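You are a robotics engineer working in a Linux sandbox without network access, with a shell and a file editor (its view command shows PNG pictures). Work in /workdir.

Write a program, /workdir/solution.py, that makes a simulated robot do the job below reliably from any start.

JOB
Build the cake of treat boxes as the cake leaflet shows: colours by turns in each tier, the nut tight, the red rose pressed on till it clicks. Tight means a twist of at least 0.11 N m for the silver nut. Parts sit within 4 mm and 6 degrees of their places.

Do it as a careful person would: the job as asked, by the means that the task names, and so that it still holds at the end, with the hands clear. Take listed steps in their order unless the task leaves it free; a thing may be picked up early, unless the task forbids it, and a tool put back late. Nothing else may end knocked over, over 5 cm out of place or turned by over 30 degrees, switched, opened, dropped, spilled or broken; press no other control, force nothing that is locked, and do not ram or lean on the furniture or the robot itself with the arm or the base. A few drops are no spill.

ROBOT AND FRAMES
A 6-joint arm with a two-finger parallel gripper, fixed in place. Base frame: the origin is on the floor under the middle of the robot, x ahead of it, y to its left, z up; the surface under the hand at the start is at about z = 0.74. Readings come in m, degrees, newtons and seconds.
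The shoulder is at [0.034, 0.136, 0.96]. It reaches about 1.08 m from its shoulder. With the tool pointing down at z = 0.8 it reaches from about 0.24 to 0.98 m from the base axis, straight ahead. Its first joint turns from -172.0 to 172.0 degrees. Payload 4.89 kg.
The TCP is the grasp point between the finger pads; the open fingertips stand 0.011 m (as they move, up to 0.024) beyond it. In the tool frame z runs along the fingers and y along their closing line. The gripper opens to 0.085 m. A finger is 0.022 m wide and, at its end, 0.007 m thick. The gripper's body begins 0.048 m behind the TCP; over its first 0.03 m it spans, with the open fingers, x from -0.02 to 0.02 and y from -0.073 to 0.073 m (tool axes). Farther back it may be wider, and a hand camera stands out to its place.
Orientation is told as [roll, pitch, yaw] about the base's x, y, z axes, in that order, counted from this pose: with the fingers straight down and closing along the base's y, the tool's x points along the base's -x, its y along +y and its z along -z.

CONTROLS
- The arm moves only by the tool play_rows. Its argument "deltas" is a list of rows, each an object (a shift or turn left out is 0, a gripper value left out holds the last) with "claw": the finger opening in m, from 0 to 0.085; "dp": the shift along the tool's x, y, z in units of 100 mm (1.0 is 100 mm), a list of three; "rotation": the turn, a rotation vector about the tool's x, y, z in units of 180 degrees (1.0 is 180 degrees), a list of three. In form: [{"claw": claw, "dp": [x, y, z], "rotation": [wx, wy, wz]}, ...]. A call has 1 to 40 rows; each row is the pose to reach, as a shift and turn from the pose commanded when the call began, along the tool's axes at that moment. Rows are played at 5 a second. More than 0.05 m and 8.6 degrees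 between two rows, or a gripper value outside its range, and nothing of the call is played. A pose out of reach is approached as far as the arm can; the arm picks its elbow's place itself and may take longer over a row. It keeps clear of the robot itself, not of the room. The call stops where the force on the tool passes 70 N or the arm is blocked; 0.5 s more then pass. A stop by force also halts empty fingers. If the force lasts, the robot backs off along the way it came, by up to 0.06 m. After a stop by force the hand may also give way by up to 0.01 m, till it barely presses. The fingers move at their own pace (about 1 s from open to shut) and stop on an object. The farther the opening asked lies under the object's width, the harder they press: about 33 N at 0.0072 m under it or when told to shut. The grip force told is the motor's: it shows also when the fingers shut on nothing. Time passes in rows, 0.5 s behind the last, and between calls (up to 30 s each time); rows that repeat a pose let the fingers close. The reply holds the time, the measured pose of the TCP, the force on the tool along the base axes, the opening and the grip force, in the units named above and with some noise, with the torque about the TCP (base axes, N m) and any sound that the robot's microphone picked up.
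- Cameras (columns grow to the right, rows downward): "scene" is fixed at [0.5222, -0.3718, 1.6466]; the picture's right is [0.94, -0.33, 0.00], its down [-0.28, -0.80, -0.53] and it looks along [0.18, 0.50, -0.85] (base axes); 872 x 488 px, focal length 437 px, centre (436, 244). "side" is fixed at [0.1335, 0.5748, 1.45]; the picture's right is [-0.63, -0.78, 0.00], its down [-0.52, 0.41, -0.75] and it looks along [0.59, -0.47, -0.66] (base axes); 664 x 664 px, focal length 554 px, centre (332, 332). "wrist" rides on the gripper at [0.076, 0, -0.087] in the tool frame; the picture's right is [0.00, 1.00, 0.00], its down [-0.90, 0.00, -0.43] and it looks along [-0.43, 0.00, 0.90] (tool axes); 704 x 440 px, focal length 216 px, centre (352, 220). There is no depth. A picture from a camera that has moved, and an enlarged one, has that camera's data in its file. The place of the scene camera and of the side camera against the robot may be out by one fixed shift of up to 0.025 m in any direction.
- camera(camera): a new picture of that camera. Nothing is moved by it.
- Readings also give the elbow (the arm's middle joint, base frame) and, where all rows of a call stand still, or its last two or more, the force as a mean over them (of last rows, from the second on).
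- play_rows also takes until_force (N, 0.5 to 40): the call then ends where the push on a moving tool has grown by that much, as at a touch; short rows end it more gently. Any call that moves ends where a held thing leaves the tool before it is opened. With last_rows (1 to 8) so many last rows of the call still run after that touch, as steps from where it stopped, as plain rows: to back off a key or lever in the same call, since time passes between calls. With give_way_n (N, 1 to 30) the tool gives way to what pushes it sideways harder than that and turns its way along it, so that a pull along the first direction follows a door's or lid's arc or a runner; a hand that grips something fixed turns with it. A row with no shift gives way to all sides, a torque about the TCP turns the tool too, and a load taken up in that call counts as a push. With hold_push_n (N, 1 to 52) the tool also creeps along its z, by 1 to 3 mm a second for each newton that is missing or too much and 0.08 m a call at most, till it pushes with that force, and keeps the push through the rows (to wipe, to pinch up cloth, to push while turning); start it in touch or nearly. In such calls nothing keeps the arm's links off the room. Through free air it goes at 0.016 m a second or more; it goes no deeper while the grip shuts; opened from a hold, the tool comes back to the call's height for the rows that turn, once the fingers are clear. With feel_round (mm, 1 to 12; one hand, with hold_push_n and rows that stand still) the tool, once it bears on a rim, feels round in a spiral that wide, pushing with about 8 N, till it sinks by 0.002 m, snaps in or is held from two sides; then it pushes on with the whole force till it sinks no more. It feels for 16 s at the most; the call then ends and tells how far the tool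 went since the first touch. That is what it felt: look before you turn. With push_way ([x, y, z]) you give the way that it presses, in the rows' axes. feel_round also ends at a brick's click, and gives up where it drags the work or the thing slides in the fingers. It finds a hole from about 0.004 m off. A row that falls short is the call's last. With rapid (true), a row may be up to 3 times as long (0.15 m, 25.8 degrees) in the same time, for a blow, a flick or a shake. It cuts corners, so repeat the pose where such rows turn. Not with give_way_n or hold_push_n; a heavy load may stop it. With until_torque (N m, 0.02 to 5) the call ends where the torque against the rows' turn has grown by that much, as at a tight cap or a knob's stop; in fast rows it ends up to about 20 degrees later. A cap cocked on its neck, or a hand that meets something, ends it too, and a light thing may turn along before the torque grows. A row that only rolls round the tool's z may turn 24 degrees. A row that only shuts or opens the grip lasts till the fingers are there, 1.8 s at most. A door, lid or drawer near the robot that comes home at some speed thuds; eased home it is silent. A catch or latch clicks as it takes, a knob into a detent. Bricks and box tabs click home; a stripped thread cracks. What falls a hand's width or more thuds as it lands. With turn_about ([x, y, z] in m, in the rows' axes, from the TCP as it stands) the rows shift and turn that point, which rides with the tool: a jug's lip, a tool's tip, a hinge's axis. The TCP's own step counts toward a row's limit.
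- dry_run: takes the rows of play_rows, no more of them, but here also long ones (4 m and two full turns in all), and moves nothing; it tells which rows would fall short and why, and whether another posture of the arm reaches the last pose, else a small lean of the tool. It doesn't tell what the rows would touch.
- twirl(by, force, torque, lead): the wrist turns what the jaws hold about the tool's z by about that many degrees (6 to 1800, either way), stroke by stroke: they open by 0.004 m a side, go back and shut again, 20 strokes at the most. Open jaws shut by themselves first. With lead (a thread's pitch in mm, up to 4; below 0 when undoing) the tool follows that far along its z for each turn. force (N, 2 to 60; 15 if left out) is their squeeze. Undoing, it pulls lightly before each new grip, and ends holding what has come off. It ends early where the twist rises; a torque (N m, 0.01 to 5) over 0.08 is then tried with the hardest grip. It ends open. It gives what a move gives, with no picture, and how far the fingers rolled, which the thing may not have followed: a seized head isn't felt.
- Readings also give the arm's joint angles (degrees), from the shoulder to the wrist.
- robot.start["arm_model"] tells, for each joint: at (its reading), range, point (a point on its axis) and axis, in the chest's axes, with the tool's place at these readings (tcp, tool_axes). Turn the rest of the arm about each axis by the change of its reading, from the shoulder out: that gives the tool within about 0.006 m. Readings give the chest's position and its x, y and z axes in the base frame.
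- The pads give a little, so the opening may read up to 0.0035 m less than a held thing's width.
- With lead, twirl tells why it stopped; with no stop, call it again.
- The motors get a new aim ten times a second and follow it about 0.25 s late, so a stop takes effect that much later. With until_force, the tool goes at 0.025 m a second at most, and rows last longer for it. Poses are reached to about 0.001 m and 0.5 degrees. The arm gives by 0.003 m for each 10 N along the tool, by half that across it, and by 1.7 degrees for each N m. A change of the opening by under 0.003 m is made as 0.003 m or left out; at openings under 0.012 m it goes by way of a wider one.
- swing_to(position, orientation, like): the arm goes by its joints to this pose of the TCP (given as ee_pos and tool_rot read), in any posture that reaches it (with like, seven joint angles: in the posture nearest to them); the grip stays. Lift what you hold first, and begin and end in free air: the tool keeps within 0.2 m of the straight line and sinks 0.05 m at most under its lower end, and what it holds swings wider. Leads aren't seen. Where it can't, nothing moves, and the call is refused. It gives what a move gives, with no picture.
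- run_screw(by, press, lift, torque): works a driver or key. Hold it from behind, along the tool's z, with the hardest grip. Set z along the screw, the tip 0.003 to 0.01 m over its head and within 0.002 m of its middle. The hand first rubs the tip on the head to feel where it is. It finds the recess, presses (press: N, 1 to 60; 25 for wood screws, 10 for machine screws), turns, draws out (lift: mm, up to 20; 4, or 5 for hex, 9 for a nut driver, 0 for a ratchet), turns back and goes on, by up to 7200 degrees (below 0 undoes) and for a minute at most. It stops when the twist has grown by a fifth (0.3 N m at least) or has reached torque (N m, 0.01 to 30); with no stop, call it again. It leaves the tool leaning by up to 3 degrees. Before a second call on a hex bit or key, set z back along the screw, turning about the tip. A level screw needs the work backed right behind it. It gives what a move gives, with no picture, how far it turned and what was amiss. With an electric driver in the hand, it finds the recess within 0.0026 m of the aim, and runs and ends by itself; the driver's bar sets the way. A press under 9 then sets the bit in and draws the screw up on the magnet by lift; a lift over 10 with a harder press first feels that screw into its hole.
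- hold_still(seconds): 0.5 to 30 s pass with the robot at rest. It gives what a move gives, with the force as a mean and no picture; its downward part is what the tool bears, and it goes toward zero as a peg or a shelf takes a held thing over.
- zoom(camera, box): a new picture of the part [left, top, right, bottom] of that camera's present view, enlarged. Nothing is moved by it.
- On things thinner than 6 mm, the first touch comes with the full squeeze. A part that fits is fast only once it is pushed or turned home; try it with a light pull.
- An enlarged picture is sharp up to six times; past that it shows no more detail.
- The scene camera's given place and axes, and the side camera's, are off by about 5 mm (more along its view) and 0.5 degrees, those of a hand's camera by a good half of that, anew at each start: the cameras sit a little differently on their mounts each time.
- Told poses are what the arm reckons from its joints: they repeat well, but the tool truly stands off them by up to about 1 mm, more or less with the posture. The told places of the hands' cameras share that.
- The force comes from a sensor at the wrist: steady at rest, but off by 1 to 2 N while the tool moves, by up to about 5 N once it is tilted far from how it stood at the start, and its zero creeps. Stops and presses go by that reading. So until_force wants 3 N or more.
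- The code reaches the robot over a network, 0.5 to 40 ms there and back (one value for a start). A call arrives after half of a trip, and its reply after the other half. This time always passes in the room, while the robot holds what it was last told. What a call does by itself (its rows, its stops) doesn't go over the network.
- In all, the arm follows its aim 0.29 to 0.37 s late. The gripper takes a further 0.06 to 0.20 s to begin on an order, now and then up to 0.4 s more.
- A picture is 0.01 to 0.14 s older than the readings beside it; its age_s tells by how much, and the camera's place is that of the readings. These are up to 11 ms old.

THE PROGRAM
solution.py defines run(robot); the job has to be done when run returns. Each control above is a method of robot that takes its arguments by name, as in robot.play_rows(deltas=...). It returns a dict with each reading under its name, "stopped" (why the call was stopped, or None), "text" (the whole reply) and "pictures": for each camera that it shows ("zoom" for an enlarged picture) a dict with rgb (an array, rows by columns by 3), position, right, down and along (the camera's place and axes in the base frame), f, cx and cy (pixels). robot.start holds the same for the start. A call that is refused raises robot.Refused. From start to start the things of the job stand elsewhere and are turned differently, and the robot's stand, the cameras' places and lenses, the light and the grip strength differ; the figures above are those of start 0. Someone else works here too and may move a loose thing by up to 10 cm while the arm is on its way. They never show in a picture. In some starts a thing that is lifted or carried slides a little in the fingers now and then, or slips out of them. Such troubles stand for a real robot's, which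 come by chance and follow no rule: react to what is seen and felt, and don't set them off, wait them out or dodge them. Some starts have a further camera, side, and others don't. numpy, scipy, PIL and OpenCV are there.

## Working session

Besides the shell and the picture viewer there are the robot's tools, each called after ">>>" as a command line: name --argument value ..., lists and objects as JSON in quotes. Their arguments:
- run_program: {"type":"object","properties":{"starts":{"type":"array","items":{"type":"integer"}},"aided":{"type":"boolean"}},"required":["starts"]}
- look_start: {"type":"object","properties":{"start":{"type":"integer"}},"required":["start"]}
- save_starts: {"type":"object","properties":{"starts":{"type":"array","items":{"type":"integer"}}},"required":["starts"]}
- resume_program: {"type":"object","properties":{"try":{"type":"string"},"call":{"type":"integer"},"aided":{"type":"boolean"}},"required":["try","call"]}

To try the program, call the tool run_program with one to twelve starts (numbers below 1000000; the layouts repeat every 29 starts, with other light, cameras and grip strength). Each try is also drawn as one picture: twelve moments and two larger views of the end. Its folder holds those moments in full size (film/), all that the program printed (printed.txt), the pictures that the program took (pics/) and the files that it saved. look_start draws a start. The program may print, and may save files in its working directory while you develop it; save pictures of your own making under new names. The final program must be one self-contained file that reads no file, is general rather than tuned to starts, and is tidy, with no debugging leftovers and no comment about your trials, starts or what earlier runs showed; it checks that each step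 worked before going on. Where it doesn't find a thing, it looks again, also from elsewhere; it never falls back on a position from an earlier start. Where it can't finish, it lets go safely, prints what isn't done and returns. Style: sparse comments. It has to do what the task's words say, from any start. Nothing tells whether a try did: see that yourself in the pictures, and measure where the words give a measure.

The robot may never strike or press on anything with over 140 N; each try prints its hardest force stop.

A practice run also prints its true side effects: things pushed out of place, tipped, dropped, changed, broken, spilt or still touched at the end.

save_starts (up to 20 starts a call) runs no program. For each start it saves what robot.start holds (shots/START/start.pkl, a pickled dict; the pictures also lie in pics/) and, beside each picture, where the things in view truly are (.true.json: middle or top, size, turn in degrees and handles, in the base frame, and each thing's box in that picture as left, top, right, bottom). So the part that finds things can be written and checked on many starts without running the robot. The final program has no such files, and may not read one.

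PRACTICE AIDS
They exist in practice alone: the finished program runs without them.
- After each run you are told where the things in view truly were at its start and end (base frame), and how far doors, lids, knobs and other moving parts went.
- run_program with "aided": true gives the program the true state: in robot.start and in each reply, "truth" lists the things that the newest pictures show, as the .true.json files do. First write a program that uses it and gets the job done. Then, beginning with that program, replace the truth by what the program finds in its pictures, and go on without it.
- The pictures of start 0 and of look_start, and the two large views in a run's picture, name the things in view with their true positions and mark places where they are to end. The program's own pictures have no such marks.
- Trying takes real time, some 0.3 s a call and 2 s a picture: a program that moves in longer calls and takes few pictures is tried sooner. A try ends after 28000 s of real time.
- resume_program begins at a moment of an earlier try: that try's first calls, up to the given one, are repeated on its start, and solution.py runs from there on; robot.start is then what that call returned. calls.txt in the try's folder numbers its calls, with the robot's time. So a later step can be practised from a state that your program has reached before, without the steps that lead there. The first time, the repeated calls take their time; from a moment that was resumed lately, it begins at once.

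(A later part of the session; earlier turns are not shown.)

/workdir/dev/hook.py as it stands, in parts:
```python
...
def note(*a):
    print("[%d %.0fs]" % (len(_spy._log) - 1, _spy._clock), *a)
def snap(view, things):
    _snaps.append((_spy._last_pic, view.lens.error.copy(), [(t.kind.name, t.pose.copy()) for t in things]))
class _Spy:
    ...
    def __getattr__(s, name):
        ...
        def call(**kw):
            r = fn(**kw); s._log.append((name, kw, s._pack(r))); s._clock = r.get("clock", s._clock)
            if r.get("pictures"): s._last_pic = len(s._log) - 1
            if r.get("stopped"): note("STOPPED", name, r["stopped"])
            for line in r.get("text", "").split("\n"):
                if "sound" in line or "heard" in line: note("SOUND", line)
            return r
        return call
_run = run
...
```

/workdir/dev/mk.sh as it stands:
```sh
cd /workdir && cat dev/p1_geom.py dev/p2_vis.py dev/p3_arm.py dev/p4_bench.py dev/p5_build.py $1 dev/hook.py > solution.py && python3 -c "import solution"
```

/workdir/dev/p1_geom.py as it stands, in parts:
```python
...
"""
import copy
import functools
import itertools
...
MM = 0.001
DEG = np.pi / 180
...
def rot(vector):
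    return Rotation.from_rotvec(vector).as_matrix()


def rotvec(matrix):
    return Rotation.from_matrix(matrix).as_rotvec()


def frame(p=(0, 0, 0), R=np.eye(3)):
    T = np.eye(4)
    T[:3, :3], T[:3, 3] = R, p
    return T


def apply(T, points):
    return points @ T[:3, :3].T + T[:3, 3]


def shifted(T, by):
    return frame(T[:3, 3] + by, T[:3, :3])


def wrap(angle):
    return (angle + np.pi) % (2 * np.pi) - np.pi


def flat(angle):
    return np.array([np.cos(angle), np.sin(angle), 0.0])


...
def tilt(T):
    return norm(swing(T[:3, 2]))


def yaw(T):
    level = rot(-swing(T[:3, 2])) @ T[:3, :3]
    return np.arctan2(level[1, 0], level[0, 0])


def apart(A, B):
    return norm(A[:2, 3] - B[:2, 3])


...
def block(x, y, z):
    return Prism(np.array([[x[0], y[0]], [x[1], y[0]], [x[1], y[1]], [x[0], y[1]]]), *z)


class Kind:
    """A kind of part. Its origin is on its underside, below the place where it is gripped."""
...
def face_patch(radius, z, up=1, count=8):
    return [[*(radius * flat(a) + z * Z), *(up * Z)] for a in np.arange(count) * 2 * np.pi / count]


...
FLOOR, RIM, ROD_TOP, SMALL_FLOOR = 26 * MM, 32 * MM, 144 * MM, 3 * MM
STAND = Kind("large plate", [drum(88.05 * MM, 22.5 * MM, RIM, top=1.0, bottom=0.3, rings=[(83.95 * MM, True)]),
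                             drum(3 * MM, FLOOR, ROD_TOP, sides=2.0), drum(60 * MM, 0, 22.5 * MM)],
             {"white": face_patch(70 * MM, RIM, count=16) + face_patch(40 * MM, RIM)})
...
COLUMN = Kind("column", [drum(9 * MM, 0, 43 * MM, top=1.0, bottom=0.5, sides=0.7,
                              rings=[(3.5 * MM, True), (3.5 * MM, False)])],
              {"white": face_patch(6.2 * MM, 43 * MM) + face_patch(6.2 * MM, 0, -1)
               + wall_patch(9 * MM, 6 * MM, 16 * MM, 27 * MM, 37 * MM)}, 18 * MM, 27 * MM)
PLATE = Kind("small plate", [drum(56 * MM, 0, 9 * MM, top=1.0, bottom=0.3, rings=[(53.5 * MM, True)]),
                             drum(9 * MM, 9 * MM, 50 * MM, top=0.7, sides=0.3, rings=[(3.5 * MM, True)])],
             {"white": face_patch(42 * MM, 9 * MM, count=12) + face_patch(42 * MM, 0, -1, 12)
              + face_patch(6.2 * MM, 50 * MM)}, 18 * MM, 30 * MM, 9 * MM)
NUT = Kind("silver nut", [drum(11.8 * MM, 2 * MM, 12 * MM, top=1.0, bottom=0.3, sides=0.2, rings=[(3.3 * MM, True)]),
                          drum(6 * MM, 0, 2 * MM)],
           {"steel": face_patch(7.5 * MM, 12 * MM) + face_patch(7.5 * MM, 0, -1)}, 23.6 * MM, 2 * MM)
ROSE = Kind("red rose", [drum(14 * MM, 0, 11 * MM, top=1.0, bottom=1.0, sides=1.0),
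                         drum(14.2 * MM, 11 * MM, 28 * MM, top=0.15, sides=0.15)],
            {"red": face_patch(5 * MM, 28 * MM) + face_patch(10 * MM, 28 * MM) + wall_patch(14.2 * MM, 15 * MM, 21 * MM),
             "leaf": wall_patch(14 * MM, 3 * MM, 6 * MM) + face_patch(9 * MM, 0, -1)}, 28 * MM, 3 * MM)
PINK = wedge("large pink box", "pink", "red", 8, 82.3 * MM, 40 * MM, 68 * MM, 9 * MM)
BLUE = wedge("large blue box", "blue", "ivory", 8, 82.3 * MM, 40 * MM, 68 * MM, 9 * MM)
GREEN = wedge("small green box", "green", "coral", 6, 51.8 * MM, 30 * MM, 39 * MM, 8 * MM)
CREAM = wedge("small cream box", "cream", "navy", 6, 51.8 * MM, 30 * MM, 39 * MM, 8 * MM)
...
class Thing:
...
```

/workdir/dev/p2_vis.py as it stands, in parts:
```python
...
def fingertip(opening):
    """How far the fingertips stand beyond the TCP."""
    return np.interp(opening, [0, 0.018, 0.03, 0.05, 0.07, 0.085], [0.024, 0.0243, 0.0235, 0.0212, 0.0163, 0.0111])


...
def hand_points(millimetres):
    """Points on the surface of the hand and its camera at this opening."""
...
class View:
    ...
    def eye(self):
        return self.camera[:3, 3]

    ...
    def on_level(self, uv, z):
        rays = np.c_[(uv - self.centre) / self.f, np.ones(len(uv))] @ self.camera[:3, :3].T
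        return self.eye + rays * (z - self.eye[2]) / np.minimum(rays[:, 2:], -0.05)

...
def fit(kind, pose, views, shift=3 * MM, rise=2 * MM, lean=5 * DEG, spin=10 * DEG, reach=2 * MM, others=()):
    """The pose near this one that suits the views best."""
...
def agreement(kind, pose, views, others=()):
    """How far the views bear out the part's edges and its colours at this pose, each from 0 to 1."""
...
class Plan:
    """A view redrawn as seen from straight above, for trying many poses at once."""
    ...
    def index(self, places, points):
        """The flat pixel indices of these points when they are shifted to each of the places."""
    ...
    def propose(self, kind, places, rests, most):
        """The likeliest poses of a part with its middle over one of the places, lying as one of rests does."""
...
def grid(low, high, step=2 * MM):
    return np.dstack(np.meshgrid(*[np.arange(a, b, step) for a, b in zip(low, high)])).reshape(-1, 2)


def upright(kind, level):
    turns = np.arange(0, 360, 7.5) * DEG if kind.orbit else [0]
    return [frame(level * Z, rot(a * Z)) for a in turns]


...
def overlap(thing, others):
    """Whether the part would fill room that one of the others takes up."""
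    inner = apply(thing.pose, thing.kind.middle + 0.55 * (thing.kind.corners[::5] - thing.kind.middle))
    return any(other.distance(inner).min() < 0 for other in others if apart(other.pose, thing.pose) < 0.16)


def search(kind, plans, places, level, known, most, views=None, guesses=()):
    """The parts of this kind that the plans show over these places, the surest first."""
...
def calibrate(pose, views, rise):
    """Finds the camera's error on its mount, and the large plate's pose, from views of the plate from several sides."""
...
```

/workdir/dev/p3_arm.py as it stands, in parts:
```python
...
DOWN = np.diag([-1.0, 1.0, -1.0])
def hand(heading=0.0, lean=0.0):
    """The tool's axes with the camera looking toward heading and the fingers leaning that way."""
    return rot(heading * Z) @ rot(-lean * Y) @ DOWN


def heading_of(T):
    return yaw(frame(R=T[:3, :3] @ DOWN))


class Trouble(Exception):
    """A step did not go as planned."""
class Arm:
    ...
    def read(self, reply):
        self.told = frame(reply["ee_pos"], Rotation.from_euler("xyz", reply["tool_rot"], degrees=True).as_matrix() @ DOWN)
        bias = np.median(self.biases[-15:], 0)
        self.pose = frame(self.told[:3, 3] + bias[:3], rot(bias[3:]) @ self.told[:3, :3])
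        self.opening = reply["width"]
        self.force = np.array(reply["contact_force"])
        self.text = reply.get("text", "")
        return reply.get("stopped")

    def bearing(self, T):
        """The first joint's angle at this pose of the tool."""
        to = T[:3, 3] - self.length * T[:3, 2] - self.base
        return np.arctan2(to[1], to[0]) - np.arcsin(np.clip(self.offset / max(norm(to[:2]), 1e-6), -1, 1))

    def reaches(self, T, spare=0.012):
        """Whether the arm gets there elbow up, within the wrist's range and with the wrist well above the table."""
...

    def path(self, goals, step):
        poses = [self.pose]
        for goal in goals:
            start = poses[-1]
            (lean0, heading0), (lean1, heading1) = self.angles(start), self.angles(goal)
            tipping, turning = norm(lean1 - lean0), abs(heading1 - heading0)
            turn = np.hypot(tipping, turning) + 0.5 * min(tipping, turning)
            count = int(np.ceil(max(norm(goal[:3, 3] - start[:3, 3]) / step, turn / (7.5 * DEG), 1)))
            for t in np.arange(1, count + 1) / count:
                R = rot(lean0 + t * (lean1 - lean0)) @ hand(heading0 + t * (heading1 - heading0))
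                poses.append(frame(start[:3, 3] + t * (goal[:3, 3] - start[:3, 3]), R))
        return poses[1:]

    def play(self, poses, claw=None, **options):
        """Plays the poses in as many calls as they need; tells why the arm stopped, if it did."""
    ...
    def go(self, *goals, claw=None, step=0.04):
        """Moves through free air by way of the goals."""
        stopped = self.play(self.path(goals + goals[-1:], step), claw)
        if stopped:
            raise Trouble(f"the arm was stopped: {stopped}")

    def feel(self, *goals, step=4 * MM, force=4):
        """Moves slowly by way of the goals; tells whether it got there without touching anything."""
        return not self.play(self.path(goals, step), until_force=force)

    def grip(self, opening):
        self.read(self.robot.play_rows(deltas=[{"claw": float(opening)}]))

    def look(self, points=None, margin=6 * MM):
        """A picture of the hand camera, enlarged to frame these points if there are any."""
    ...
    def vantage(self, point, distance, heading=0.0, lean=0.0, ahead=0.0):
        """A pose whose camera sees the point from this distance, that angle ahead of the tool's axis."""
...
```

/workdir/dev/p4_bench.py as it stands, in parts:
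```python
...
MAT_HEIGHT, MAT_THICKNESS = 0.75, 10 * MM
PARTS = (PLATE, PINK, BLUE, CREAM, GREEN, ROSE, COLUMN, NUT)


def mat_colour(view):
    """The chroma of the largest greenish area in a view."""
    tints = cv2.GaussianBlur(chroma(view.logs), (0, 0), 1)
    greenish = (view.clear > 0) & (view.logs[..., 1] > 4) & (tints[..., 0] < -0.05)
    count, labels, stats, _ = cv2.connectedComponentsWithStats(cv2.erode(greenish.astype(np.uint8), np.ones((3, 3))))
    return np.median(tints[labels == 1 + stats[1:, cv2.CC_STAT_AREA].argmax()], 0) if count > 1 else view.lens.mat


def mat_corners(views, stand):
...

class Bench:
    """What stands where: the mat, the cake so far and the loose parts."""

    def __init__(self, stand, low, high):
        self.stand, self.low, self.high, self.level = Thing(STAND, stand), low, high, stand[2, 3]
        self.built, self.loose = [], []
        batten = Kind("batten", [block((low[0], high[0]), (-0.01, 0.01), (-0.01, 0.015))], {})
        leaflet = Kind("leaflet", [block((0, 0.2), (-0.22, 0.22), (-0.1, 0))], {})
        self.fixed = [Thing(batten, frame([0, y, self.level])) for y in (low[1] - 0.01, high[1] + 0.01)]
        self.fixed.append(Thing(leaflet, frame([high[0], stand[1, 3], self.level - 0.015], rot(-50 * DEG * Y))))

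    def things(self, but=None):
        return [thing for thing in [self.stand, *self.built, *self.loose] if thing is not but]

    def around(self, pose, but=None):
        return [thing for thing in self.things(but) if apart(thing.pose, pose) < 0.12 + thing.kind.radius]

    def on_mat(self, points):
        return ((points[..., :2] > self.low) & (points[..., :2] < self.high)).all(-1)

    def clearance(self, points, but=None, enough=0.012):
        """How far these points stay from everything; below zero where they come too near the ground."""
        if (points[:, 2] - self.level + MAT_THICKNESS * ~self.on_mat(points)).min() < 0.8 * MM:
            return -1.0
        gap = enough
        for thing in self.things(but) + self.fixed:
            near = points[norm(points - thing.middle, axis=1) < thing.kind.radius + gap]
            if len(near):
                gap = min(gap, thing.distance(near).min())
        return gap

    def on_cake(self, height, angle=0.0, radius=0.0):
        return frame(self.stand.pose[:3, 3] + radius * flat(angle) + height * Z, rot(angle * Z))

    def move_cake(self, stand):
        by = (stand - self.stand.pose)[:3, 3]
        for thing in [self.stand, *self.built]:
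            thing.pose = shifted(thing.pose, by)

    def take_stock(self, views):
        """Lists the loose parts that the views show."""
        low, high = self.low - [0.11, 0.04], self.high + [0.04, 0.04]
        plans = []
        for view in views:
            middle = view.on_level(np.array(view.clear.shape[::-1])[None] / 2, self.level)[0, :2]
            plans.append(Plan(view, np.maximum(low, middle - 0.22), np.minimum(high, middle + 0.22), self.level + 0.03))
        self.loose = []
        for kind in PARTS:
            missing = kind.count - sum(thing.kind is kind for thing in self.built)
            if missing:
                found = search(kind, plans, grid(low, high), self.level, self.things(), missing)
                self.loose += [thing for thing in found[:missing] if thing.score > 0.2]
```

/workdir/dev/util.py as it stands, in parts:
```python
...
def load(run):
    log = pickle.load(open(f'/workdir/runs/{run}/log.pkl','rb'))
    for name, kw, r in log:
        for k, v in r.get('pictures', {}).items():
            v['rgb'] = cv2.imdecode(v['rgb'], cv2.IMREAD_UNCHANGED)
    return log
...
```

```bash
cd /workdir; python3 - <<'E'
import json,glob,collections
S=collections.Counter()
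for f in glob.glob('shots/*/pics/*.true.json'):
    d=json.load(open(f))
    if not isinstance(d,list): keys=d.keys(); d=d.get('things',d)
    for t in d: S[(t['name'],f.split('_')[-1])]+=1
print(keys); print(S)
E
cat runs/010_start0/printed.txt | cut -c1-400 | tail; grep -n "twirl" runs/010_start0/calls.txt | cut -c1-200
```

```text
dict_keys(['time_s', 'things'])
Counter({('large blue wedge box', 'wrist.true.json'): 80, ('large pink wedge box', 'wrist.true.json'): 80, ('large blue wedge box', 'side.true.json'): 80, ('large pink wedge box', 'side.true.json'): 80, ('large blue wedge box', 'scene.true.json'): 80, ('large pink wedge box', 'scene.true.json'): 80, ('small green wedge box', 'wrist.true.json'): 60, ('small cream wedge box', 'wrist.true.json'): 60, ('small green wedge box', 'side.true.json'): 60, ('small cream wedge box', 'side.true.json'): 60, ('small green wedge box', 'scene.true.json'): 60, ('small cream wedge box', 'scene.true.json'): 60, ('cake column', 'wrist.true.json'): 20, ('small cake plate', 'wrist.true.json'): 20, ('cake column', 'side.true.json'): 20, ('small cake plate', 'side.true.json'): 20, ('cake column', 'scene.true.json'): 20, ('small cake plate', 'scene.true.json'): 20})
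313:313 589.7 s twirl
314:314 653.4 s twirl
315:315 690.8 s twirl
```

```bash
cd /workdir; cp dev/p5_build.py dev/p5_old.py; cp dev/p4_bench.py dev/p4_old.py
python3 - <<'E'
import re
p='dev/p1_geom.py'; s=open(p).read()
s=s.replace("face_patch(9 * MM, 0, -1)}, 28 * MM, 3 * MM)","face_patch(9 * MM, 0, -1)}, 30.4 * MM, 3 * MM)")
s=s.replace("import copy\n","import collections\nimport copy\n")
open(p,'w').write(s)
p='dev/p3_arm.py'; s=open(p).read()
s=s.replace('''        self.text = reply.get("text", "")
''','''        self.heard = str(reply.get("heard", ""))
''')
open(p,'w').write(s)
p='dev/p4_bench.py'; s=open(p).read()
s=s.replace('''PARTS = (PLATE, PINK, BLUE, CREAM, GREEN, ROSE, COLUMN, NUT)
''','''PARTS = (PLATE, PINK, BLUE, CREAM, GREEN, ROSE, COLUMN, NUT)  # the plainest to see come first
OUTSET = 1 * MM  # boxes are set this far out from a tight fit
UPPER_FLOOR = FLOOR + COLUMN.height + SMALL_FLOOR
NUT_SEAT = FLOOR + COLUMN.height + PLATE.height

Place = collections.namedtuple("Place", "kind height angle", defaults=[0.0])
COLUMN_PLACE, PLATE_PLACE = Place(COLUMN, FLOOR), Place(PLATE, FLOOR + COLUMN.height)
NUT_PLACE, ROSE_PLACE = Place(NUT, NUT_SEAT + 6 * MM), Place(ROSE, ROD_TOP - 8 * MM)  # where they first come to rest
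LOWER_TIER = [Place((PINK, BLUE)[k % 2], FLOOR, (45 + 45 * k) * DEG) for k in range(8)]
UPPER_TIER = [Place((GREEN, CREAM)[k % 2], UPPER_FLOOR, (30 + 60 * k) * DEG) for k in range(6)]
''')
s=s[:s.index('class Bench:')]+'''class Bench:
    """What stands where: the mat, the cake so far and the loose parts."""

    def __init__(self, stand, low, high):
        self.stand, self.low, self.high, self.level = Thing(STAND, stand), low, high, stand[2, 3]
        self.built, self.loose, self.doubtful = {}, [], []
        batten = Kind("batten", [block((low[0], high[0]), (-0.01, 0.01), (-0.01, 0.015))], {})
        leaflet = Kind("leaflet", [block((0, 0.2), (-0.22, 0.22), (-0.1, 0))], {})
        self.leaflet = Thing(leaflet, frame([high[0], stand[1, 3], self.level - 0.015], rot(-50 * DEG * Y)))
        self.fixed = [self.leaflet] + [Thing(batten, frame([0, y, self.level])) for y in (low[1] - 0.01, high[1] + 0.01)]

    def things(self, but=None):
        return [thing for thing in [self.stand, *self.built.values(), *self.loose] if thing is not but]

    def on_mat(self, points, margin=0.0):
        return ((points[..., :2] > self.low + margin) & (points[..., :2] < self.high - margin)).all(-1)

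    def clearance(self, points, but=None, enough=0.012):
        """How far these points stay from everything; below zero where they come too near the ground."""
        if (points[:, 2] - self.level + MAT_THICKNESS * ~self.on_mat(points)).min() < 0.8 * MM:
            return -1.0
        gap = enough
        for thing in self.things(but) + self.fixed:
            near = points[norm(points - thing.middle, axis=1) < thing.kind.radius + gap]
            if len(near):
                gap = min(gap, thing.distance(near).min())
        return gap

    def pose(self, place, rise=0.0, out=0.0):
        """The pose of a part in its place in the cake, or that far above and outside it."""
        radius = place.kind.orbit + OUTSET + out if place.kind.orbit else 0.0
        at = self.stand.pose[:3, 3] + radius * flat(place.angle) + (place.height + rise) * Z
        return frame(at, rot(place.angle * Z))

    def misfit(self, place, pose):
        """How far the farthest corner of a part at this pose is from where it belongs."""
        goal = self.pose(place)
        if not place.kind.orbit:
            goal = goal @ frame(R=rot(yaw(pose) * Z))
        return norm(apply(pose, place.kind.corners) - apply(goal, place.kind.corners), axis=1).max()

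    def missing(self, kind):
        return kind.count - sum(thing.kind is kind for thing in self.things())

    def take_stock(self, views):
        """Adds to the loose parts those that the views show on and around the mat."""
        low, high = self.low - [0.11, 0.04], self.high + [0.04, 0.04]
        places = grid(low, high)
        places = places[self.leaflet.distance(np.c_[places, np.full(len(places), self.level)]) > 0]
        plans = []
        for view in views:
            middle = view.on_level(np.array(view.clear.shape[::-1])[None] / 2, self.level)[0, :2]
            plans.append(Plan(view, np.maximum(low, middle - 0.22), np.minimum(high, middle + 0.22), self.level + 0.03))
        self.doubtful = []
        for kind in PARTS:
            missing = self.missing(kind)
            if missing > 0:
                found = [thing for thing in search(kind, plans, places, self.level, self.things(), missing) if thing.score > 0.2]
                self.loose += found[:missing]
                self.doubtful += found[missing:]
'''
open(p,'w').write(s)
E
cat > dev/p5_build.py <<'E'


# ---------------------------------------------------------------- building

ROOM = 6 * MM  # between each finger and a part that it is to grip
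SQUEEZE = 7.5 * MM
TIGHT = 0.17  # N m


def grasp(kind, turn, lean, past=0.0):
    """The tool's pose in the frame of the part that it holds."""
    height = max(kind.grip, kind.ledge + 2 * MM + 11 * MM * abs(np.sin(lean)))
    return frame(height * Z + past * np.sin(lean) * flat(turn), hand(turn, lean)) @ frame(-fingertip(kind.width) * Z)


def backed(T, kind, gap=0.012):
    """The pose from which the fingers go straight in to grip at T."""
    return T @ frame(-(kind.height - kind.grip + gap) * Z)


class Baker:
    def __init__(self, robot):
        self.robot, self.arm = robot, Arm(robot)
        self.bench = None
        self.held = None  # its pose is in the tool frame
        self.nudges = itertools.cycle(((0, 0), (-0.04, 0.05), (0.02, -0.05), (-0.07, -0.03)))

    # Finding things

    def find_stand(self):
        for x, y in ((0.68, 0.05), (0.58, 0.05), (0.7, 0.3), (0.7, -0.2)):
            self.arm.go(frame([x, y, 1.12], hand()), claw=0.085)
            view = self.arm.look()
            view.lens.mat = mat_colour(view)
            low, high = np.array([0.3, -0.5]), np.array([1.05, 0.6])
            plan = Plan(view, low, high, MAT_HEIGHT + RIM)
            for found in plan.propose(STAND, grid(low, high, 3 * MM), upright(STAND, MAT_HEIGHT), 1):
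                if found.score > 0.35:
                    return found.pose
        raise Trouble("the large plate is not to be seen")

    def view_mat(self, stand):
        views, nudge = [], next(self.nudges)
        for dx, dy in ((-0.13, 0), (-0.13, 0.26), (0.06, 0.26), (0.06, 0), (0.06, -0.26), (-0.13, -0.26)):
            point = stand[:3, 3] + [dx + nudge[0], dy + nudge[1], 0.01]
            self.move(self.arm.vantage(point, 0.36, ahead=8 * DEG), claw=0.085)
            views.append(self.arm.look(point, 0.185))
        return views

    def view_cake(self, stand):
        views = []
        for heading in (-80 * DEG, 80 * DEG):
            self.move(self.arm.vantage(stand[:3, 3] + 0.06 * Z, 0.26, heading, 15 * DEG, 15 * DEG), claw=0.085)
            views.append(self.arm.look(Thing(STAND, stand).corners, 0.015))
        return views

    def touch_floor(self, stand):
        """The height of the large plate's floor, by a light touch."""
        arm = self.arm
        floor = frame(stand[:3, 3] + [-0.06, 0, FLOOR + fingertip(0.02)], hand())
        arm.go(shifted(floor, 0.15 * Z), claw=0.02)
        arm.go(shifted(floor, 0.02 * Z), shifted(floor, 5 * MM * Z))
        missed = arm.feel(shifted(floor, -6 * MM * Z), step=0.7 * MM, force=3)
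        height = arm.pose[2, 3] - fingertip(arm.opening)
        arm.go(shifted(floor, 0.15 * Z))
        if missed:
            raise Trouble("the large plate is not where it was seen")
        return height

    def survey(self):
        stand = self.find_stand()
        views, close = self.view_mat(stand), self.view_cake(stand)
        stand = calibrate(stand, views + close, 5 * MM)
        if agreement(STAND, stand, close)[0] < 0.6:
            raise Trouble("the large plate could not be measured")
        note("seen", stand[:3, 3] / MM)
        stand[2, 3] = self.touch_floor(stand) - FLOOR
        stand = calibrate(stand, views + close, 0.1 * MM)
        self.bench = Bench(stand, *mat_corners(views, stand))
        self.bench.take_stock(views)
        note("survey", stand[:3, 3] / MM, self.bench.low, self.bench.high, np.array(agreement(STAND, stand, close)), "missing", [(k.name, self.bench.missing(k)) for k in PARTS if self.bench.missing(k)], "odd", [t for t in self.bench.loose if t.score < 0.6 or tilt(t.pose) > 0.05], "doubtful", self.bench.doubtful)

    def check(self, place, views, tolerance):
        """Looks for a part in its place, and lists it as built or, if it is off, as loose."""
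        bench, kind = self.bench, place.kind
        bench.built.pop(place, None)
        others, found = list(bench.built.values()), []
        for rise, lean, reach in ((0.3 * MM, 0.3 * DEG, 1.5 * MM), (4 * MM, 8 * DEG, 4 * MM)):
            pose = fit(kind, bench.pose(place), views, rise=rise, lean=lean, reach=reach, others=others)
            found.append(Thing(kind, pose, np.prod(agreement(kind, pose, views, others)) - 0.5 * lean))
        thing = max(found, key=lambda thing: thing.score)
        note("check", round(place.angle / DEG), thing, "misfit %.1f" % (bench.misfit(place, thing.pose) / MM))
        snap(views[-1], [thing] + others)
        if thing.score > 0.45:
            if bench.misfit(place, thing.pose) < tolerance:
                bench.built[place] = thing
            else:
                bench.loose.append(thing)
        return place in bench.built

    def spot(self, thing, views, reach):
        """Measures a loose part afresh, within reach of where it was."""
        kind, middle = thing.kind, thing.middle
        margin = reach + kind.radius + 0.03
        plan = Plan(views[-1], middle[:2] - margin, middle[:2] + margin, self.bench.level + 0.7 * kind.height)
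        known = self.bench.things(thing)
        found = search(kind, [plan], grid(middle[:2] - reach, middle[:2] + reach), self.bench.level, known, 1, views, [thing.pose])
        note("spot", found[:2])
        if found and np.prod(agreement(kind, found[0].pose, views[-1:], known)) > 0.45:
            thing.pose, thing.score = found[0].pose, found[0].score
            return True
        return False

    def locate(self, thing, heading):
        """Looks at a loose part from near by, and around it if it has gone; gives the view that shows it."""
        for distance, reach in ((0.2, 0.03), (0.3, 0.12), (0.2, 0.03)):
            self.move(self.arm.vantage(thing.middle, distance, heading, ahead=8 * DEG), claw=thing.kind.width + 2 * ROOM)
            view = self.arm.look(thing.corners, reach + 0.01)
            if self.spot(thing, [view], reach) and reach < 0.1:
                return view
        return None

    # Moving about

    def move(self, goal, claw=None):
        """Goes to a pose above the loose parts, round or over the cake."""
        arm, bench = self.arm, self.bench
        if not bench:
            return arm.go(goal, claw=claw)
        points = hand_points(round(max(arm.opening, claw or 0) / MM))
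        if self.held:
            points = np.vstack([points, apply(self.held.pose, self.held.kind.surface)])

        def raised(T, height):
            return shifted(T, max(bench.level + height - apply(T, points)[:, 2].min(), 0) * Z)

        def detours(a, b):
            centre = bench.stand.pose[:3, 3] * [1, 1, 0]
            first, last = [np.arctan2(*(T[:3, 3] - centre)[1::-1]) for T in (a, b)]
            poses = arm.path([b], 0.02, a)
            short = wrap(last - first)
            for way in (short, short - np.sign(short) * 2 * np.pi):
                yield [frame(centre + max(0.1, norm(T[:2, 3] - centre[:2])) * flat(first + way * t) + T[2, 3] * Z, T[:3, :3])
                       for T, t in zip(poses, np.linspace(0, 1, len(poses) + 2)[1:])][1::2]

        for height in np.arange(0.07, 0.22, 0.015):
            a, b = raised(arm.pose, height), raised(goal, height)
            for via in ([], *detours(a, b)):
                if all(arm.reaches(T, 0.004) and bench.clearance(apply(T, points), enough=0.008) > 0.006
                       for T in arm.path([a, *via, b], 0.015, a)):
                    return arm.go(a, a, *via, b, goal, claw=claw)
        raise Trouble("there is no clear way for the arm")

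    def room_for(self, T, kind, but=None):
        """The open hand's clearance at this pose and on its ways to and from it."""
        poses = [T, shifted(T, 0.02 * Z), backed(T, kind), shifted(backed(T, kind), 0.04 * Z)]
        if not all(self.arm.reaches(pose) for pose in poses + [shifted(T, 0.075 * Z)]):
            return -1.0
        points = hand_points(round((kind.width + 2 * ROOM) / MM))
        return min(self.bench.clearance(apply(pose, points), but) for pose in poses)

    # Picking up

    def choose_grasp(self, thing, goal):
        """A grasp that takes the part to its goal; failing that, one that takes it to a better spot."""
        kind = thing.kind
        if kind.orbit:
            direct = [(a + b, 0, abs(b) / 10) for a in (0, 180) for b in (0, 20, -20, 40, -40)]
        else:
            direct = [(a, 25 * (kind is COLUMN), 0) for a in range(0, 360, 15)]
        others = [(a, lean, abs(lean) / 5) for a in range(0, 360, 15) for lean in (0, 15, 25, 35, -25, -45, -60)]
        ends = [np.eye(4)] + [frame(kind.height * Z, rot(np.pi * X))] * (kind is COLUMN)
        for choices in (direct, others):
            options = []
            for (turn, lean, cost), past, end in itertools.product(choices, (6 * MM, 0), ends):
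                G = grasp(kind, turn * DEG, lean * DEG, past)
                T = thing.pose @ end @ G
                if T[2, 2] < -0.6:
                    options.append((cost + abs(wrap(heading_of(T) - self.arm.bearing(T))) + (past == 0) + 8 * (1 + T[2, 2]), end, G))
            best, lowest = None, np.inf
            for cost, end, G in sorted(options, key=lambda option: option[0]):
                if cost >= lowest:
                    break
                room = self.room_for(thing.pose @ end @ G, kind, thing)
                if choices is direct and kind.orbit and room > 0:
                    room = min(room, self.room_for(goal @ G, kind, thing))
                cost += (0.012 - room) / MM
                if room > 2 * MM and cost < lowest:
                    best, lowest = (end, G), cost
            if best:
                thing.pose = thing.pose @ best[0]
                return best[1], choices is direct
        raise Trouble(f"the {kind.name} cannot be reached")

    def pick(self, thing, goal):
        """Picks the part up; tells whether it is then held as its goal needs."""
        arm, bench, kind = self.arm, self.bench, thing.kind
        G, _ = self.choose_grasp(thing, goal)
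        view = self.locate(thing, heading_of(thing.pose @ G))
        if not view:
            bench.loose.remove(thing)
            return False
        G, direct = self.choose_grasp(thing, goal)
        before = Thing(kind, thing.pose)
        self.move(backed(thing.pose @ G, kind))
        if not self.spot(thing, [view, arm.look(thing.corners, 0.01)], 0.004) or norm(thing.middle - before.middle) > 0.005:
            return False
        if not kind.orbit:
            axis = thing.pose[:3, 2] * np.sign(thing.pose[:3, 2] @ before.pose[:3, 2])
            thing.pose = frame(thing.middle, rot(np.cross(before.pose[:3, 2], axis)) @ before.pose[:3, :3]) @ frame(-kind.middle)
        T = thing.pose @ G
        if not arm.feel(backed(T, kind, 4 * MM), T, T):
            raise Trouble(f"the fingers met something at the {kind.name}")
        arm.grip(kind.width - SQUEEZE)
        note("gripped", direct, arm.opening, arm.force, "lean %.0f" % (np.arccos(-T[2, 2]) / DEG))
        if not self.grips(kind):
            raise Trouble(f"the {kind.name} is not between the fingers")
        bench.loose.remove(thing)
        pose = inv(arm.pose) @ thing.pose
        self.held = Thing(kind, shifted(pose, -apply(pose, kind.grip * Z)[1] * Y))
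        arm.go(shifted(arm.pose, 0.02 * Z), step=0.01)
        self.inspect()
        return direct

    def grips(self, kind):
        return -4.5 * MM < self.arm.opening - kind.width < 3 * MM

    def inspect(self):
        """Measures how the part sits in the fingers, where it may have slid."""
        arm, kind = self.arm, self.held.kind
        view = arm.look(apply(arm.pose, self.held.corners), 0.01)
        pads = (fingertip(kind.width) - 6 * MM) * Z
        best, highest = None, 0.0
        for pitch, drop in itertools.product((0, 6, -6, 14, -14, 24, -24), (0, 4, 8)):
            guess = shifted(view.tool @ frame(pads, rot(pitch * DEG * Y)) @ frame(-pads) @ self.held.pose, -drop * MM * Z)
            pose = fit(kind, guess, [view], shift=1.5 * MM, rise=1 * MM, lean=2 * DEG, spin=5 * DEG, reach=1.5 * MM)
            edges, colours = agreement(kind, pose, [view])
            if edges > highest + 0.02 and colours > 0.4:
                best, highest = pose, edges
            if highest > 0.85:
                break
        snap(view, [Thing(kind, pose if best is None else best)])
        if highest < 0.55 or not self.grips(kind):
            raise Trouble(f"the {kind.name} is not in the fingers as it should be")
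        change = inv(self.held.pose) @ inv(view.tool) @ best
        note("inspect", change[:3, 3] / MM, rotvec(change[:3, :3]) / DEG, round(highest, 2))
        self.held.pose = inv(view.tool) @ best

    def fetch(self, kind, goal):
        bench = self.bench
        for _ in range(6):
            loose = [thing for thing in bench.loose if thing.kind is kind]
            if not loose:
                loose = [thing for thing in bench.doubtful if thing.kind is kind and not overlap(thing, bench.things())][:1]
                if not loose:
                    break
                bench.doubtful.remove(loose[0])
                bench.loose += loose
            if self.pick(min(loose, key=lambda thing: apart(thing.pose, goal) + tilt(thing.pose) - 0.2 * thing.score), goal):
                return
            if self.held:
                self.set_aside()
        raise Trouble(f"no {kind.name} is to be found")

    # Setting down

    def carrying(self, pose):
        """The tool's pose that brings the held part to this pose."""
        return pose @ inv(self.held.pose)

    def let_go(self):
        """Opens the fingers and draws them clear; gives the part where it was left."""
        arm, kind = self.arm, self.held.kind
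        thing = Thing(kind, arm.pose @ self.held.pose)
        arm.grip(kind.width + 2 * ROOM)
        self.held = None
        arm.go(backed(arm.pose, kind), step=0.015)
        return thing

    def set_aside(self):
        """Stands the held part upright on a free spot of the mat, to be gripped afresh."""
        arm, bench, kind = self.arm, self.bench, self.held.kind
        spots = [frame([*xy, bench.level], rot(turn * DEG * Z))
                 for xy in grid(bench.low + 0.03, bench.high - 0.03, 0.02) for turn in range(0, 360, 30)]

        def cost(spot):
            T = self.carrying(spot)
            return apart(spot, arm.pose) + 0.03 * abs(wrap(heading_of(T) - arm.bearing(T)))

        spots.sort(key=cost)
        for gap, spot in itertools.product((0.03, 0.015), spots):
            body = apply(spot, kind.surface) + MM * Z
            if (bench.on_mat(body, 0.015).all() and arm.reaches(frame(spot[:3, 3] + 0.13 * Z, hand()), 0.04)
                    and bench.clearance(body, enough=gap) >= gap and self.room_for(self.carrying(spot), kind) > 0.2 * gap):
                break
        else:
            raise Trouble(f"there is no room to put the {kind.name} down")
        note("set aside", Thing(kind, spot))
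        self.move(self.carrying(shifted(spot, 0.02 * Z)))
        self.inspect()
        arm.feel(self.carrying(shifted(spot, 4 * MM * Z)))
        arm.feel(self.carrying(shifted(spot, -1 * MM * Z)), step=1 * MM)
        bench.loose.append(self.let_go())

    def aim(self):
        """Measures the held part and the cake; gives the shift at which the cake is seen from here."""
        bench = self.bench
        self.inspect()
        view = self.arm.look(bench.stand.corners)
        others = [*bench.built.values(), Thing(self.held.kind, view.tool @ self.held.pose)]
        pose = fit(STAND, bench.stand.pose, [view], shift=1 * MM, rise=0.001 * MM, lean=1e-6, reach=1 * MM, others=others)
        edges = agreement(STAND, pose, [view], others)[0]
        note("stand", (pose - bench.stand.pose)[:2, 3] / MM, round(edges, 2))
        return (pose - bench.stand.pose)[:3, 3] * (edges > 0.6)

    def set_box(self, place):
        arm, bench, kind = self.arm, self.bench, place.kind

        def at(rise, out=0.0):
            return self.carrying(bench.pose(place, rise, out))

        self.fetch(kind, bench.pose(place, out=4 * MM))
        for _ in range(3):
            self.move(at(kind.height + 0.012, 4 * MM))
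            self.inspect()
            arm.go(at(kind.ledge + 4 * MM, 4 * MM), step=0.015)
            if arm.feel(at(9 * MM, 4 * MM), at(9 * MM), at(9 * MM)):
                arm.feel(at(-0.3 * MM), step=1.5 * MM)
            note("down %.1f" % (bench.misfit(place, arm.pose @ self.held.pose) / MM), arm.force)
            if bench.misfit(place, arm.pose @ self.held.pose) < 2 * MM:
                thing = self.let_go()
                if self.check(place, [arm.look(thing.corners, 0.01)], 2.2 * MM):
                    return
                break
        raise Trouble(f"the {kind.name} does not sit in its place")

    def thread(self, place):
        """Brings a part down over the rod till it rests."""
        arm, bench, kind = self.arm, self.bench, place.kind
        self.fetch(kind, bench.pose(place))
        heading, shift = arm.bearing(bench.stand.pose @ frame(R=DOWN)), np.zeros(3)

        def at(height):
            pose = shifted(bench.pose(place, height - place.height), shift)
            return self.carrying(pose @ frame(R=rot((heading - heading_of(self.carrying(pose))) * Z)))

        def height():
            return (arm.pose @ self.held.pose)[2, 3] - bench.level

        for _ in range(3):
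            self.move(at(ROD_TOP + 0.012))
            shift = 0.5 * self.aim()
            arm.go(at(ROD_TOP + 3 * MM), step=0.01)
            if not arm.feel(at(ROD_TOP - 4 * MM), step=1 * MM, force=8):
                note("blocked", height() / MM, arm.force)
                shift = self.feel_for_rod(at(ROD_TOP + 1 * MM))
            if shift is None:
                shift = np.zeros(3)
                continue
            arm.feel(at(place.height + 3 * MM), step=(3 if kind in (COLUMN, PLATE) else 1) * MM, force=10)
            arm.feel(at(place.height - 4 * MM), step=0.8 * MM, force=6)
            note("rests at", height() / MM, arm.force)
            if height() < place.height + 2.5 * MM:
                return
        raise Trouble(f"the {kind.name} does not go down the rod")

    def feel_for_rod(self, above):
        """Tries spots round the aim till the held part slips over the rod; gives its offset there."""
        arm = self.arm
        for radius, count in ((0.9 * MM, 6), (1.8 * MM, 12)):
            for angle in np.arange(count) * 2 * np.pi / count:
                T = shifted(above, radius * flat(angle))
                arm.go(shifted(arm.pose, (above - arm.pose)[2, 3] * Z), T)
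                if arm.feel(shifted(T, -5 * MM * Z), step=1 * MM, force=6):
                    note("found rod", radius, angle / DEG)
                    return (arm.pose @ self.held.pose - self.bench.stand.pose)[:3, 3] * [1, 1, 0]
        return None

    def set_on_rod(self, place):
        self.thread(place)
        self.bench.built[place] = self.let_go()

    # The steps of the leaflet

    def fill(self, places):
        for place in places:
            if place not in self.bench.built:
                (self.set_box if place.kind.orbit else self.set_on_rod)(place)
        views = self.view_cake(self.bench.stand.pose)
        if not all([self.check(place, views, 3.2 * MM) for place in places]):
            raise Trouble("a part is not in its place")

    def tighten(self):
        arm, bench = self.arm, self.bench
        nut = bench.built[NUT_PLACE]
        G = grasp(NUT, arm.bearing(bench.stand.pose @ frame(R=DOWN)), 0)
        T = bench.pose(NUT_PLACE, nut.pose[2, 3] - bench.level - NUT_PLACE.height) @ G
        self.move(backed(T, NUT, 0.025), claw=NUT.width + 2 * ROOM)
        if not arm.feel(backed(T, NUT, 4 * MM), T, T):
            raise Trouble("the fingers met something at the nut")
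        for _ in range(8):
            stopped = arm.read(self.robot.twirl(by=900, force=15, lead=1.0, torque=TIGHT))
            note("twirl", stopped, arm.pose[:3, 3] / MM)
            T = shifted(T, (max(arm.pose[2, 3], bench.level + NUT_SEAT + G[2, 3]) - T[2, 3]) * Z)
            arm.go(T)
            if stopped:
                arm.grip(0)
                turned = T @ frame(R=rot(8 * DEG * Z))
                rows = [T @ frame(R=rot(a * DEG * Z)) for a in np.arange(0.5, 12, 0.5)]
                tight = self.grips(NUT) and arm.play(rows, until_torque=0.14)
                note("tight", tight, arm.opening, rotvec((inv(T) @ arm.pose)[:3, :3]) / DEG)
                arm.grip(NUT.width + 2 * ROOM)
                if tight:
                    break
                arm.go(T)
        else:
            raise Trouble("the nut does not get tight")
        arm.go(backed(T, NUT, 0.025), step=0.015)
        views = self.view_cake(bench.stand.pose)
        others = bench.things(nut)
        nut.pose = fit(NUT, bench.pose(Place(NUT, NUT_SEAT)), views, shift=1 * MM, lean=1 * DEG, others=others)
        note("nut", nut, np.array(agreement(NUT, nut.pose, views, others)))
        if nut.pose[2, 3] > bench.level + NUT_SEAT + 2 * MM:
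            raise Trouble("the nut is not down on the small plate")

    def press_rose(self):
        arm = self.arm
        self.thread(ROSE_PLACE)
        rest = arm.pose
        for force in (20, 28, 36):
            arm.feel(shifted(rest, -force * 0.6 * MM * Z), step=0.8 * MM, force=force)
            note("pressed", force, arm.heard, (arm.pose - rest)[:3, 3] / MM, arm.force)
            if "snap" in arm.heard or "click" in arm.heard:
                self.bench.built[ROSE_PLACE] = self.let_go()
                return
        raise Trouble("the rose does not click")

    def recover(self, places):
        """Gets the hand free and takes stock anew."""
        arm, bench = self.arm, self.bench
        arm.read(self.robot.hold_still(seconds=1.0))
        if self.held and self.grips(self.held.kind):
            try:
                self.set_aside()
            except Trouble:
                if self.held and self.grips(self.held.kind):
                    raise
        self.held = None
        arm.grip(min(arm.opening + 0.015, 0.085))
        arm.go(arm.pose @ frame(-0.03 * Z), step=0.015)
        if bench:
            close = self.view_cake(bench.stand.pose)
            views = self.view_mat(bench.stand.pose)
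            bench.loose = []
            for place in places:
                self.check(place, close, 3.2 * MM * (place.kind is not ROSE))
            bench.take_stock(views)
            note("stock", "missing", [(k.name, self.bench.missing(k)) for k in PARTS if self.bench.missing(k)], "odd", [t for t in self.bench.loose if t.score < 0.6 or tilt(t.pose) > 0.05], "doubtful", self.bench.doubtful)

    def insist(self, step, places=()):
        for attempt in range(4 + len(places) // 2):
            try:
                if attempt:
                    self.recover(places)
                step()
                return True
            except (Trouble, self.robot.Refused) as trouble:
                print(f"Trying again: {trouble}.")
        return False

    def withdraw(self):
        if self.held and self.grips(self.held.kind):
            self.set_aside()
        if self.bench:
            self.move(frame(self.bench.stand.pose[:3, 3] + [-0.2, 0, 0.3], hand()), claw=0.085)

    def build(self):
        steps = [("finding the parts", self.survey, [])]
        for name, places in (("the column", [COLUMN_PLACE]), ("the large boxes", LOWER_TIER), ("the small plate", [PLATE_PLACE]),
                             ("the small boxes", UPPER_TIER), ("the nut", [NUT_PLACE])):
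            steps.append((name, functools.partial(self.fill, places), places))
        steps += [("tightening the nut", self.tighten, []), ("the rose", self.press_rose, [ROSE_PLACE])]
        while steps and self.insist(*steps[0][1:]):
            steps.pop(0)
        try:
            self.withdraw()
        except (Trouble, self.robot.Refused) as trouble:
            print(f"The hand could not be withdrawn: {trouble}.")
        print("Not done: " + ", ".join(step[0] for step in steps) + "." if steps else "The cake is built.")


def run(robot):
    Baker(robot).build()
E
python3 - <<'E'
p='/workdir/dev/p3_arm.py'; s=open(p).read()
s=s.replace('''    def path(self, goals, step):
        poses = [self.pose]
''','''    def path(self, goals, step, start=None):
        poses = [self.pose if start is None else start]
''')
open(p,'w').write(s)
p='/workdir/dev/hook.py'; s=open(p).read()
s=s.replace('''            if r.get("stopped"): note("STOPPED", name, r["stopped"])
            for line in r.get("text", "").split("\\n"):
                if "sound" in line or "heard" in line: note("SOUND", line)
''','''            if r.get("stopped") and "as much as was asked" not in r["stopped"]: note("STOPPED", name, r["stopped"], r.get("ee_pos"), r.get("width"))
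            if r.get("heard"): note("SOUND", r["heard"])
''')
open(p,'w').write(s)
E
sh dev/mk.sh
```

```text
(no output)
```

>>> run_program --starts '[1,2,3]'

```text
start 1: the program ran to its end; ended at 601 s after 334 calls; force stops 0; side effects: none; picture: runs/013_start1/film.png
truly, at the start (base frame, m): cake column middle [0.544, 0.173, 0.771], turned -144.0 degrees; small cake plate middle [0.838, -0.211, 0.775], turned -159.0 degrees; large blue wedge box middle [0.828, 0.143, 0.777], turned -173.0 degrees; large pink wedge box middle [0.724, 0.141, 0.777], turned 171.0 degrees; large blue wedge box middle [0.62, 0.142, 0.777], turned -177.0 degrees; large pink wedge box middle [0.828, 0.233, 0.777], turned 176.0 degrees; large blue wedge box middle [0.724, 0.235, 0.777], turned -170.0 degrees; large pink wedge box middle [0.62, 0.235, 0.777], turned -173.0 degrees; large blue wedge box middle [0.765, 0.347, 0.777], turned -126.0 degrees; large pink wedge box middle [0.661, 0.336, 0.777], turned 59.0 degrees; small green wedge box middle [0.69, -0.185, 0.772], turned -173.0 degrees; small cream wedge box middle [0.69, -0.274, 0.772], turned 171.0 degrees; small green wedge box middle [0.766, -0.366, 0.772], turned 147.0 degrees; small cream wedge box middle [0.561, -0.197, 0.772], turned -67.0 degrees; small green wedge box middle [0.582, -0.277, 0.772], turned -45.0 degrees; small cream wedge box middle [0.605, -0.361, 0.772], turned -173.0 degrees
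truly, at the end (base frame, m): cake column middle [0.747, -0.02, 0.797], turned -156.0 degrees; small cake plate middle [0.747, -0.019, 0.844], turned -141.0 degrees; large blue wedge box middle [0.747, 0.027, 0.803], turned 90.0 degrees; large pink wedge box middle [0.78, 0.014, 0.803], turned 45.0 degrees; large blue wedge box middle [0.7, -0.02, 0.803], turned 180.0 degrees; large pink wedge box middle [0.715, -0.053, 0.803], turned -135.0 degrees; large blue wedge box middle [0.747, -0.067, 0.803], turned -90.0 degrees; large pink wedge box middle [0.713, 0.013, 0.803], turned 135.0 degrees; large blue wedge box middle [0.794, -0.019, 0.803], turned 0.0 degrees; large pink wedge box middle [0.78, -0.053, 0.803], turned -45.0 degrees; small green wedge box middle [0.775, -0.003, 0.844], turned 30.0 degrees; small cream wedge box middle [0.72, -0.036, 0.844], turned -149.0 degrees; small green wedge box middle [0.748, -0.051, 0.844], turned -89.0 degrees; small cream wedge box middle [0.748, 0.013, 0.844], turned 89.0 degrees; small green wedge box middle [0.72, -0.003, 0.844], turned 149.0 degrees; small cream wedge box middle [0.775, -0.035, 0.844], turned -30.0 degrees

start 2: the program ran to its end; ended at 886 s after 395 calls; force stops 0; side effects: none; picture: runs/013_start2/film.png
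truly, at the start (base frame, m): cake column middle [0.465, 0.115, 0.771], turned -9.0 degrees; small cake plate middle [0.763, -0.225, 0.775], turned 80.0 degrees; large blue wedge box middle [0.728, 0.193, 0.777], turned -173.0 degrees; large pink wedge box middle [0.624, 0.191, 0.777], turned 171.0 degrees; large blue wedge box middle [0.454, 0.185, 0.777], turned 37.0 degrees; large pink wedge box middle [0.728, 0.284, 0.777], turned 176.0 degrees; large blue wedge box middle [0.624, 0.286, 0.777], turned -170.0 degrees; large pink wedge box middle [0.468, 0.29, 0.777], turned 70.0 degrees; large blue wedge box middle [0.769, 0.379, 0.777], turned 109.0 degrees; large pink wedge box middle [0.538, 0.385, 0.777], turned -5.0 degrees; small green wedge box middle [0.634, -0.108, 0.772], turned -71.0 degrees; small cream wedge box middle [0.59, -0.223, 0.772], turned 171.0 degrees; small green wedge box middle [0.629, -0.323, 0.772], turned -89.0 degrees; small cream wedge box middle [0.454, -0.13, 0.772], turned -111.0 degrees; small green wedge box middle [0.505, -0.222, 0.772], turned -170.0 degrees; small cream wedge box middle [0.506, -0.322, 0.772], turned -145.0 degrees
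truly, at the end (base frame, m): cake column middle [0.647, 0.031, 0.797], turned 9.0 degrees; small cake plate middle [0.647, 0.03, 0.844], turned 98.0 degrees; large blue wedge box middle [0.647, 0.078, 0.803], turned 90.0 degrees; large pink wedge box middle [0.68, 0.063, 0.803], turned 45.0 degrees; large blue wedge box middle [0.599, 0.03, 0.803], turned 180.0 degrees; large pink wedge box middle [0.614, 0.063, 0.803], turned 134.0 degrees; large blue wedge box middle [0.646, -0.017, 0.803], turned -91.0 degrees; large pink wedge box middle [0.613, -0.003, 0.803], turned -135.0 degrees; large blue wedge box middle [0.694, 0.03, 0.803], turned 0.0 degrees; large pink wedge box middle [0.68, -0.003, 0.803], turned -46.0 degrees; small green wedge box middle [0.675, 0.046, 0.844], turned 30.0 degrees; small cream wedge box middle [0.619, 0.015, 0.844], turned -150.0 degrees; small green wedge box middle [0.646, -0.002, 0.844], turned -90.0 degrees; small cream wedge box middle [0.647, 0.062, 0.844], turned 90.0 degrees; small green wedge box middle [0.619, 0.046, 0.844], turned 150.0 degrees; small cream wedge box middle [0.674, 0.015, 0.844], turned -30.0 degrees

start 3: the program ran to its end; ended at 896 s after 395 calls; force stops 0; side effects: none; picture: runs/013_start3/film.png
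truly, at the start (base frame, m): cake column middle [0.457, 0.164, 0.771], turned 131.0 degrees; small cake plate middle [0.717, -0.112, 0.775], turned 60.0 degrees; large blue wedge box middle [0.728, 0.243, 0.777], turned -173.0 degrees; large pink wedge box middle [0.624, 0.241, 0.777], turned 171.0 degrees; large blue wedge box middle [0.52, 0.242, 0.777], turned -177.0 degrees; large pink wedge box middle [0.786, 0.334, 0.777], turned 90.0 degrees; large blue wedge box middle [0.624, 0.335, 0.777], turned -170.0 degrees; large pink wedge box middle [0.468, 0.367, 0.777], turned -59.0 degrees; large blue wedge box middle [0.765, 0.43, 0.777], turned 163.0 degrees; large pink wedge box middle [0.624, 0.426, 0.777], turned -177.0 degrees; small green wedge box middle [0.578, -0.093, 0.772], turned -114.0 degrees; small cream wedge box middle [0.59, -0.174, 0.772], turned 171.0 degrees; small green wedge box middle [0.608, -0.269, 0.772], turned 26.0 degrees; small cream wedge box middle [0.46, -0.08, 0.772], turned -93.0 degrees; small green wedge box middle [0.491, -0.168, 0.772], turned 123.0 degrees; small cream wedge box middle [0.517, -0.266, 0.772], turned -51.0 degrees
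truly, at the end (base frame, m): cake column middle [0.646, 0.08, 0.797], turned 142.0 degrees; small cake plate middle [0.647, 0.08, 0.844], turned 70.0 degrees; large blue wedge box middle [0.646, 0.127, 0.803], turned 90.0 degrees; large pink wedge box middle [0.679, 0.113, 0.803], turned 45.0 degrees; large blue wedge box middle [0.599, 0.081, 0.803], turned 179.0 degrees; large pink wedge box middle [0.68, 0.047, 0.803], turned -45.0 degrees; large blue wedge box middle [0.646, 0.033, 0.803], turned -91.0 degrees; large pink wedge box middle [0.614, 0.113, 0.803], turned 135.0 degrees; large blue wedge box middle [0.693, 0.08, 0.803], turned -1.0 degrees; large pink wedge box middle [0.613, 0.047, 0.803], turned -136.0 degrees; small green wedge box middle [0.674, 0.096, 0.844], turned 30.0 degrees; small cream wedge box middle [0.619, 0.065, 0.844], turned -149.0 degrees; small green wedge box middle [0.646, 0.048, 0.844], turned -90.0 degrees; small cream wedge box middle [0.647, 0.112, 0.844], turned 90.0 degrees; small green wedge box middle [0.62, 0.097, 0.844], turned 149.0 degrees; small cream wedge box middle [0.674, 0.064, 0.844], turned -30.0 degrees
```

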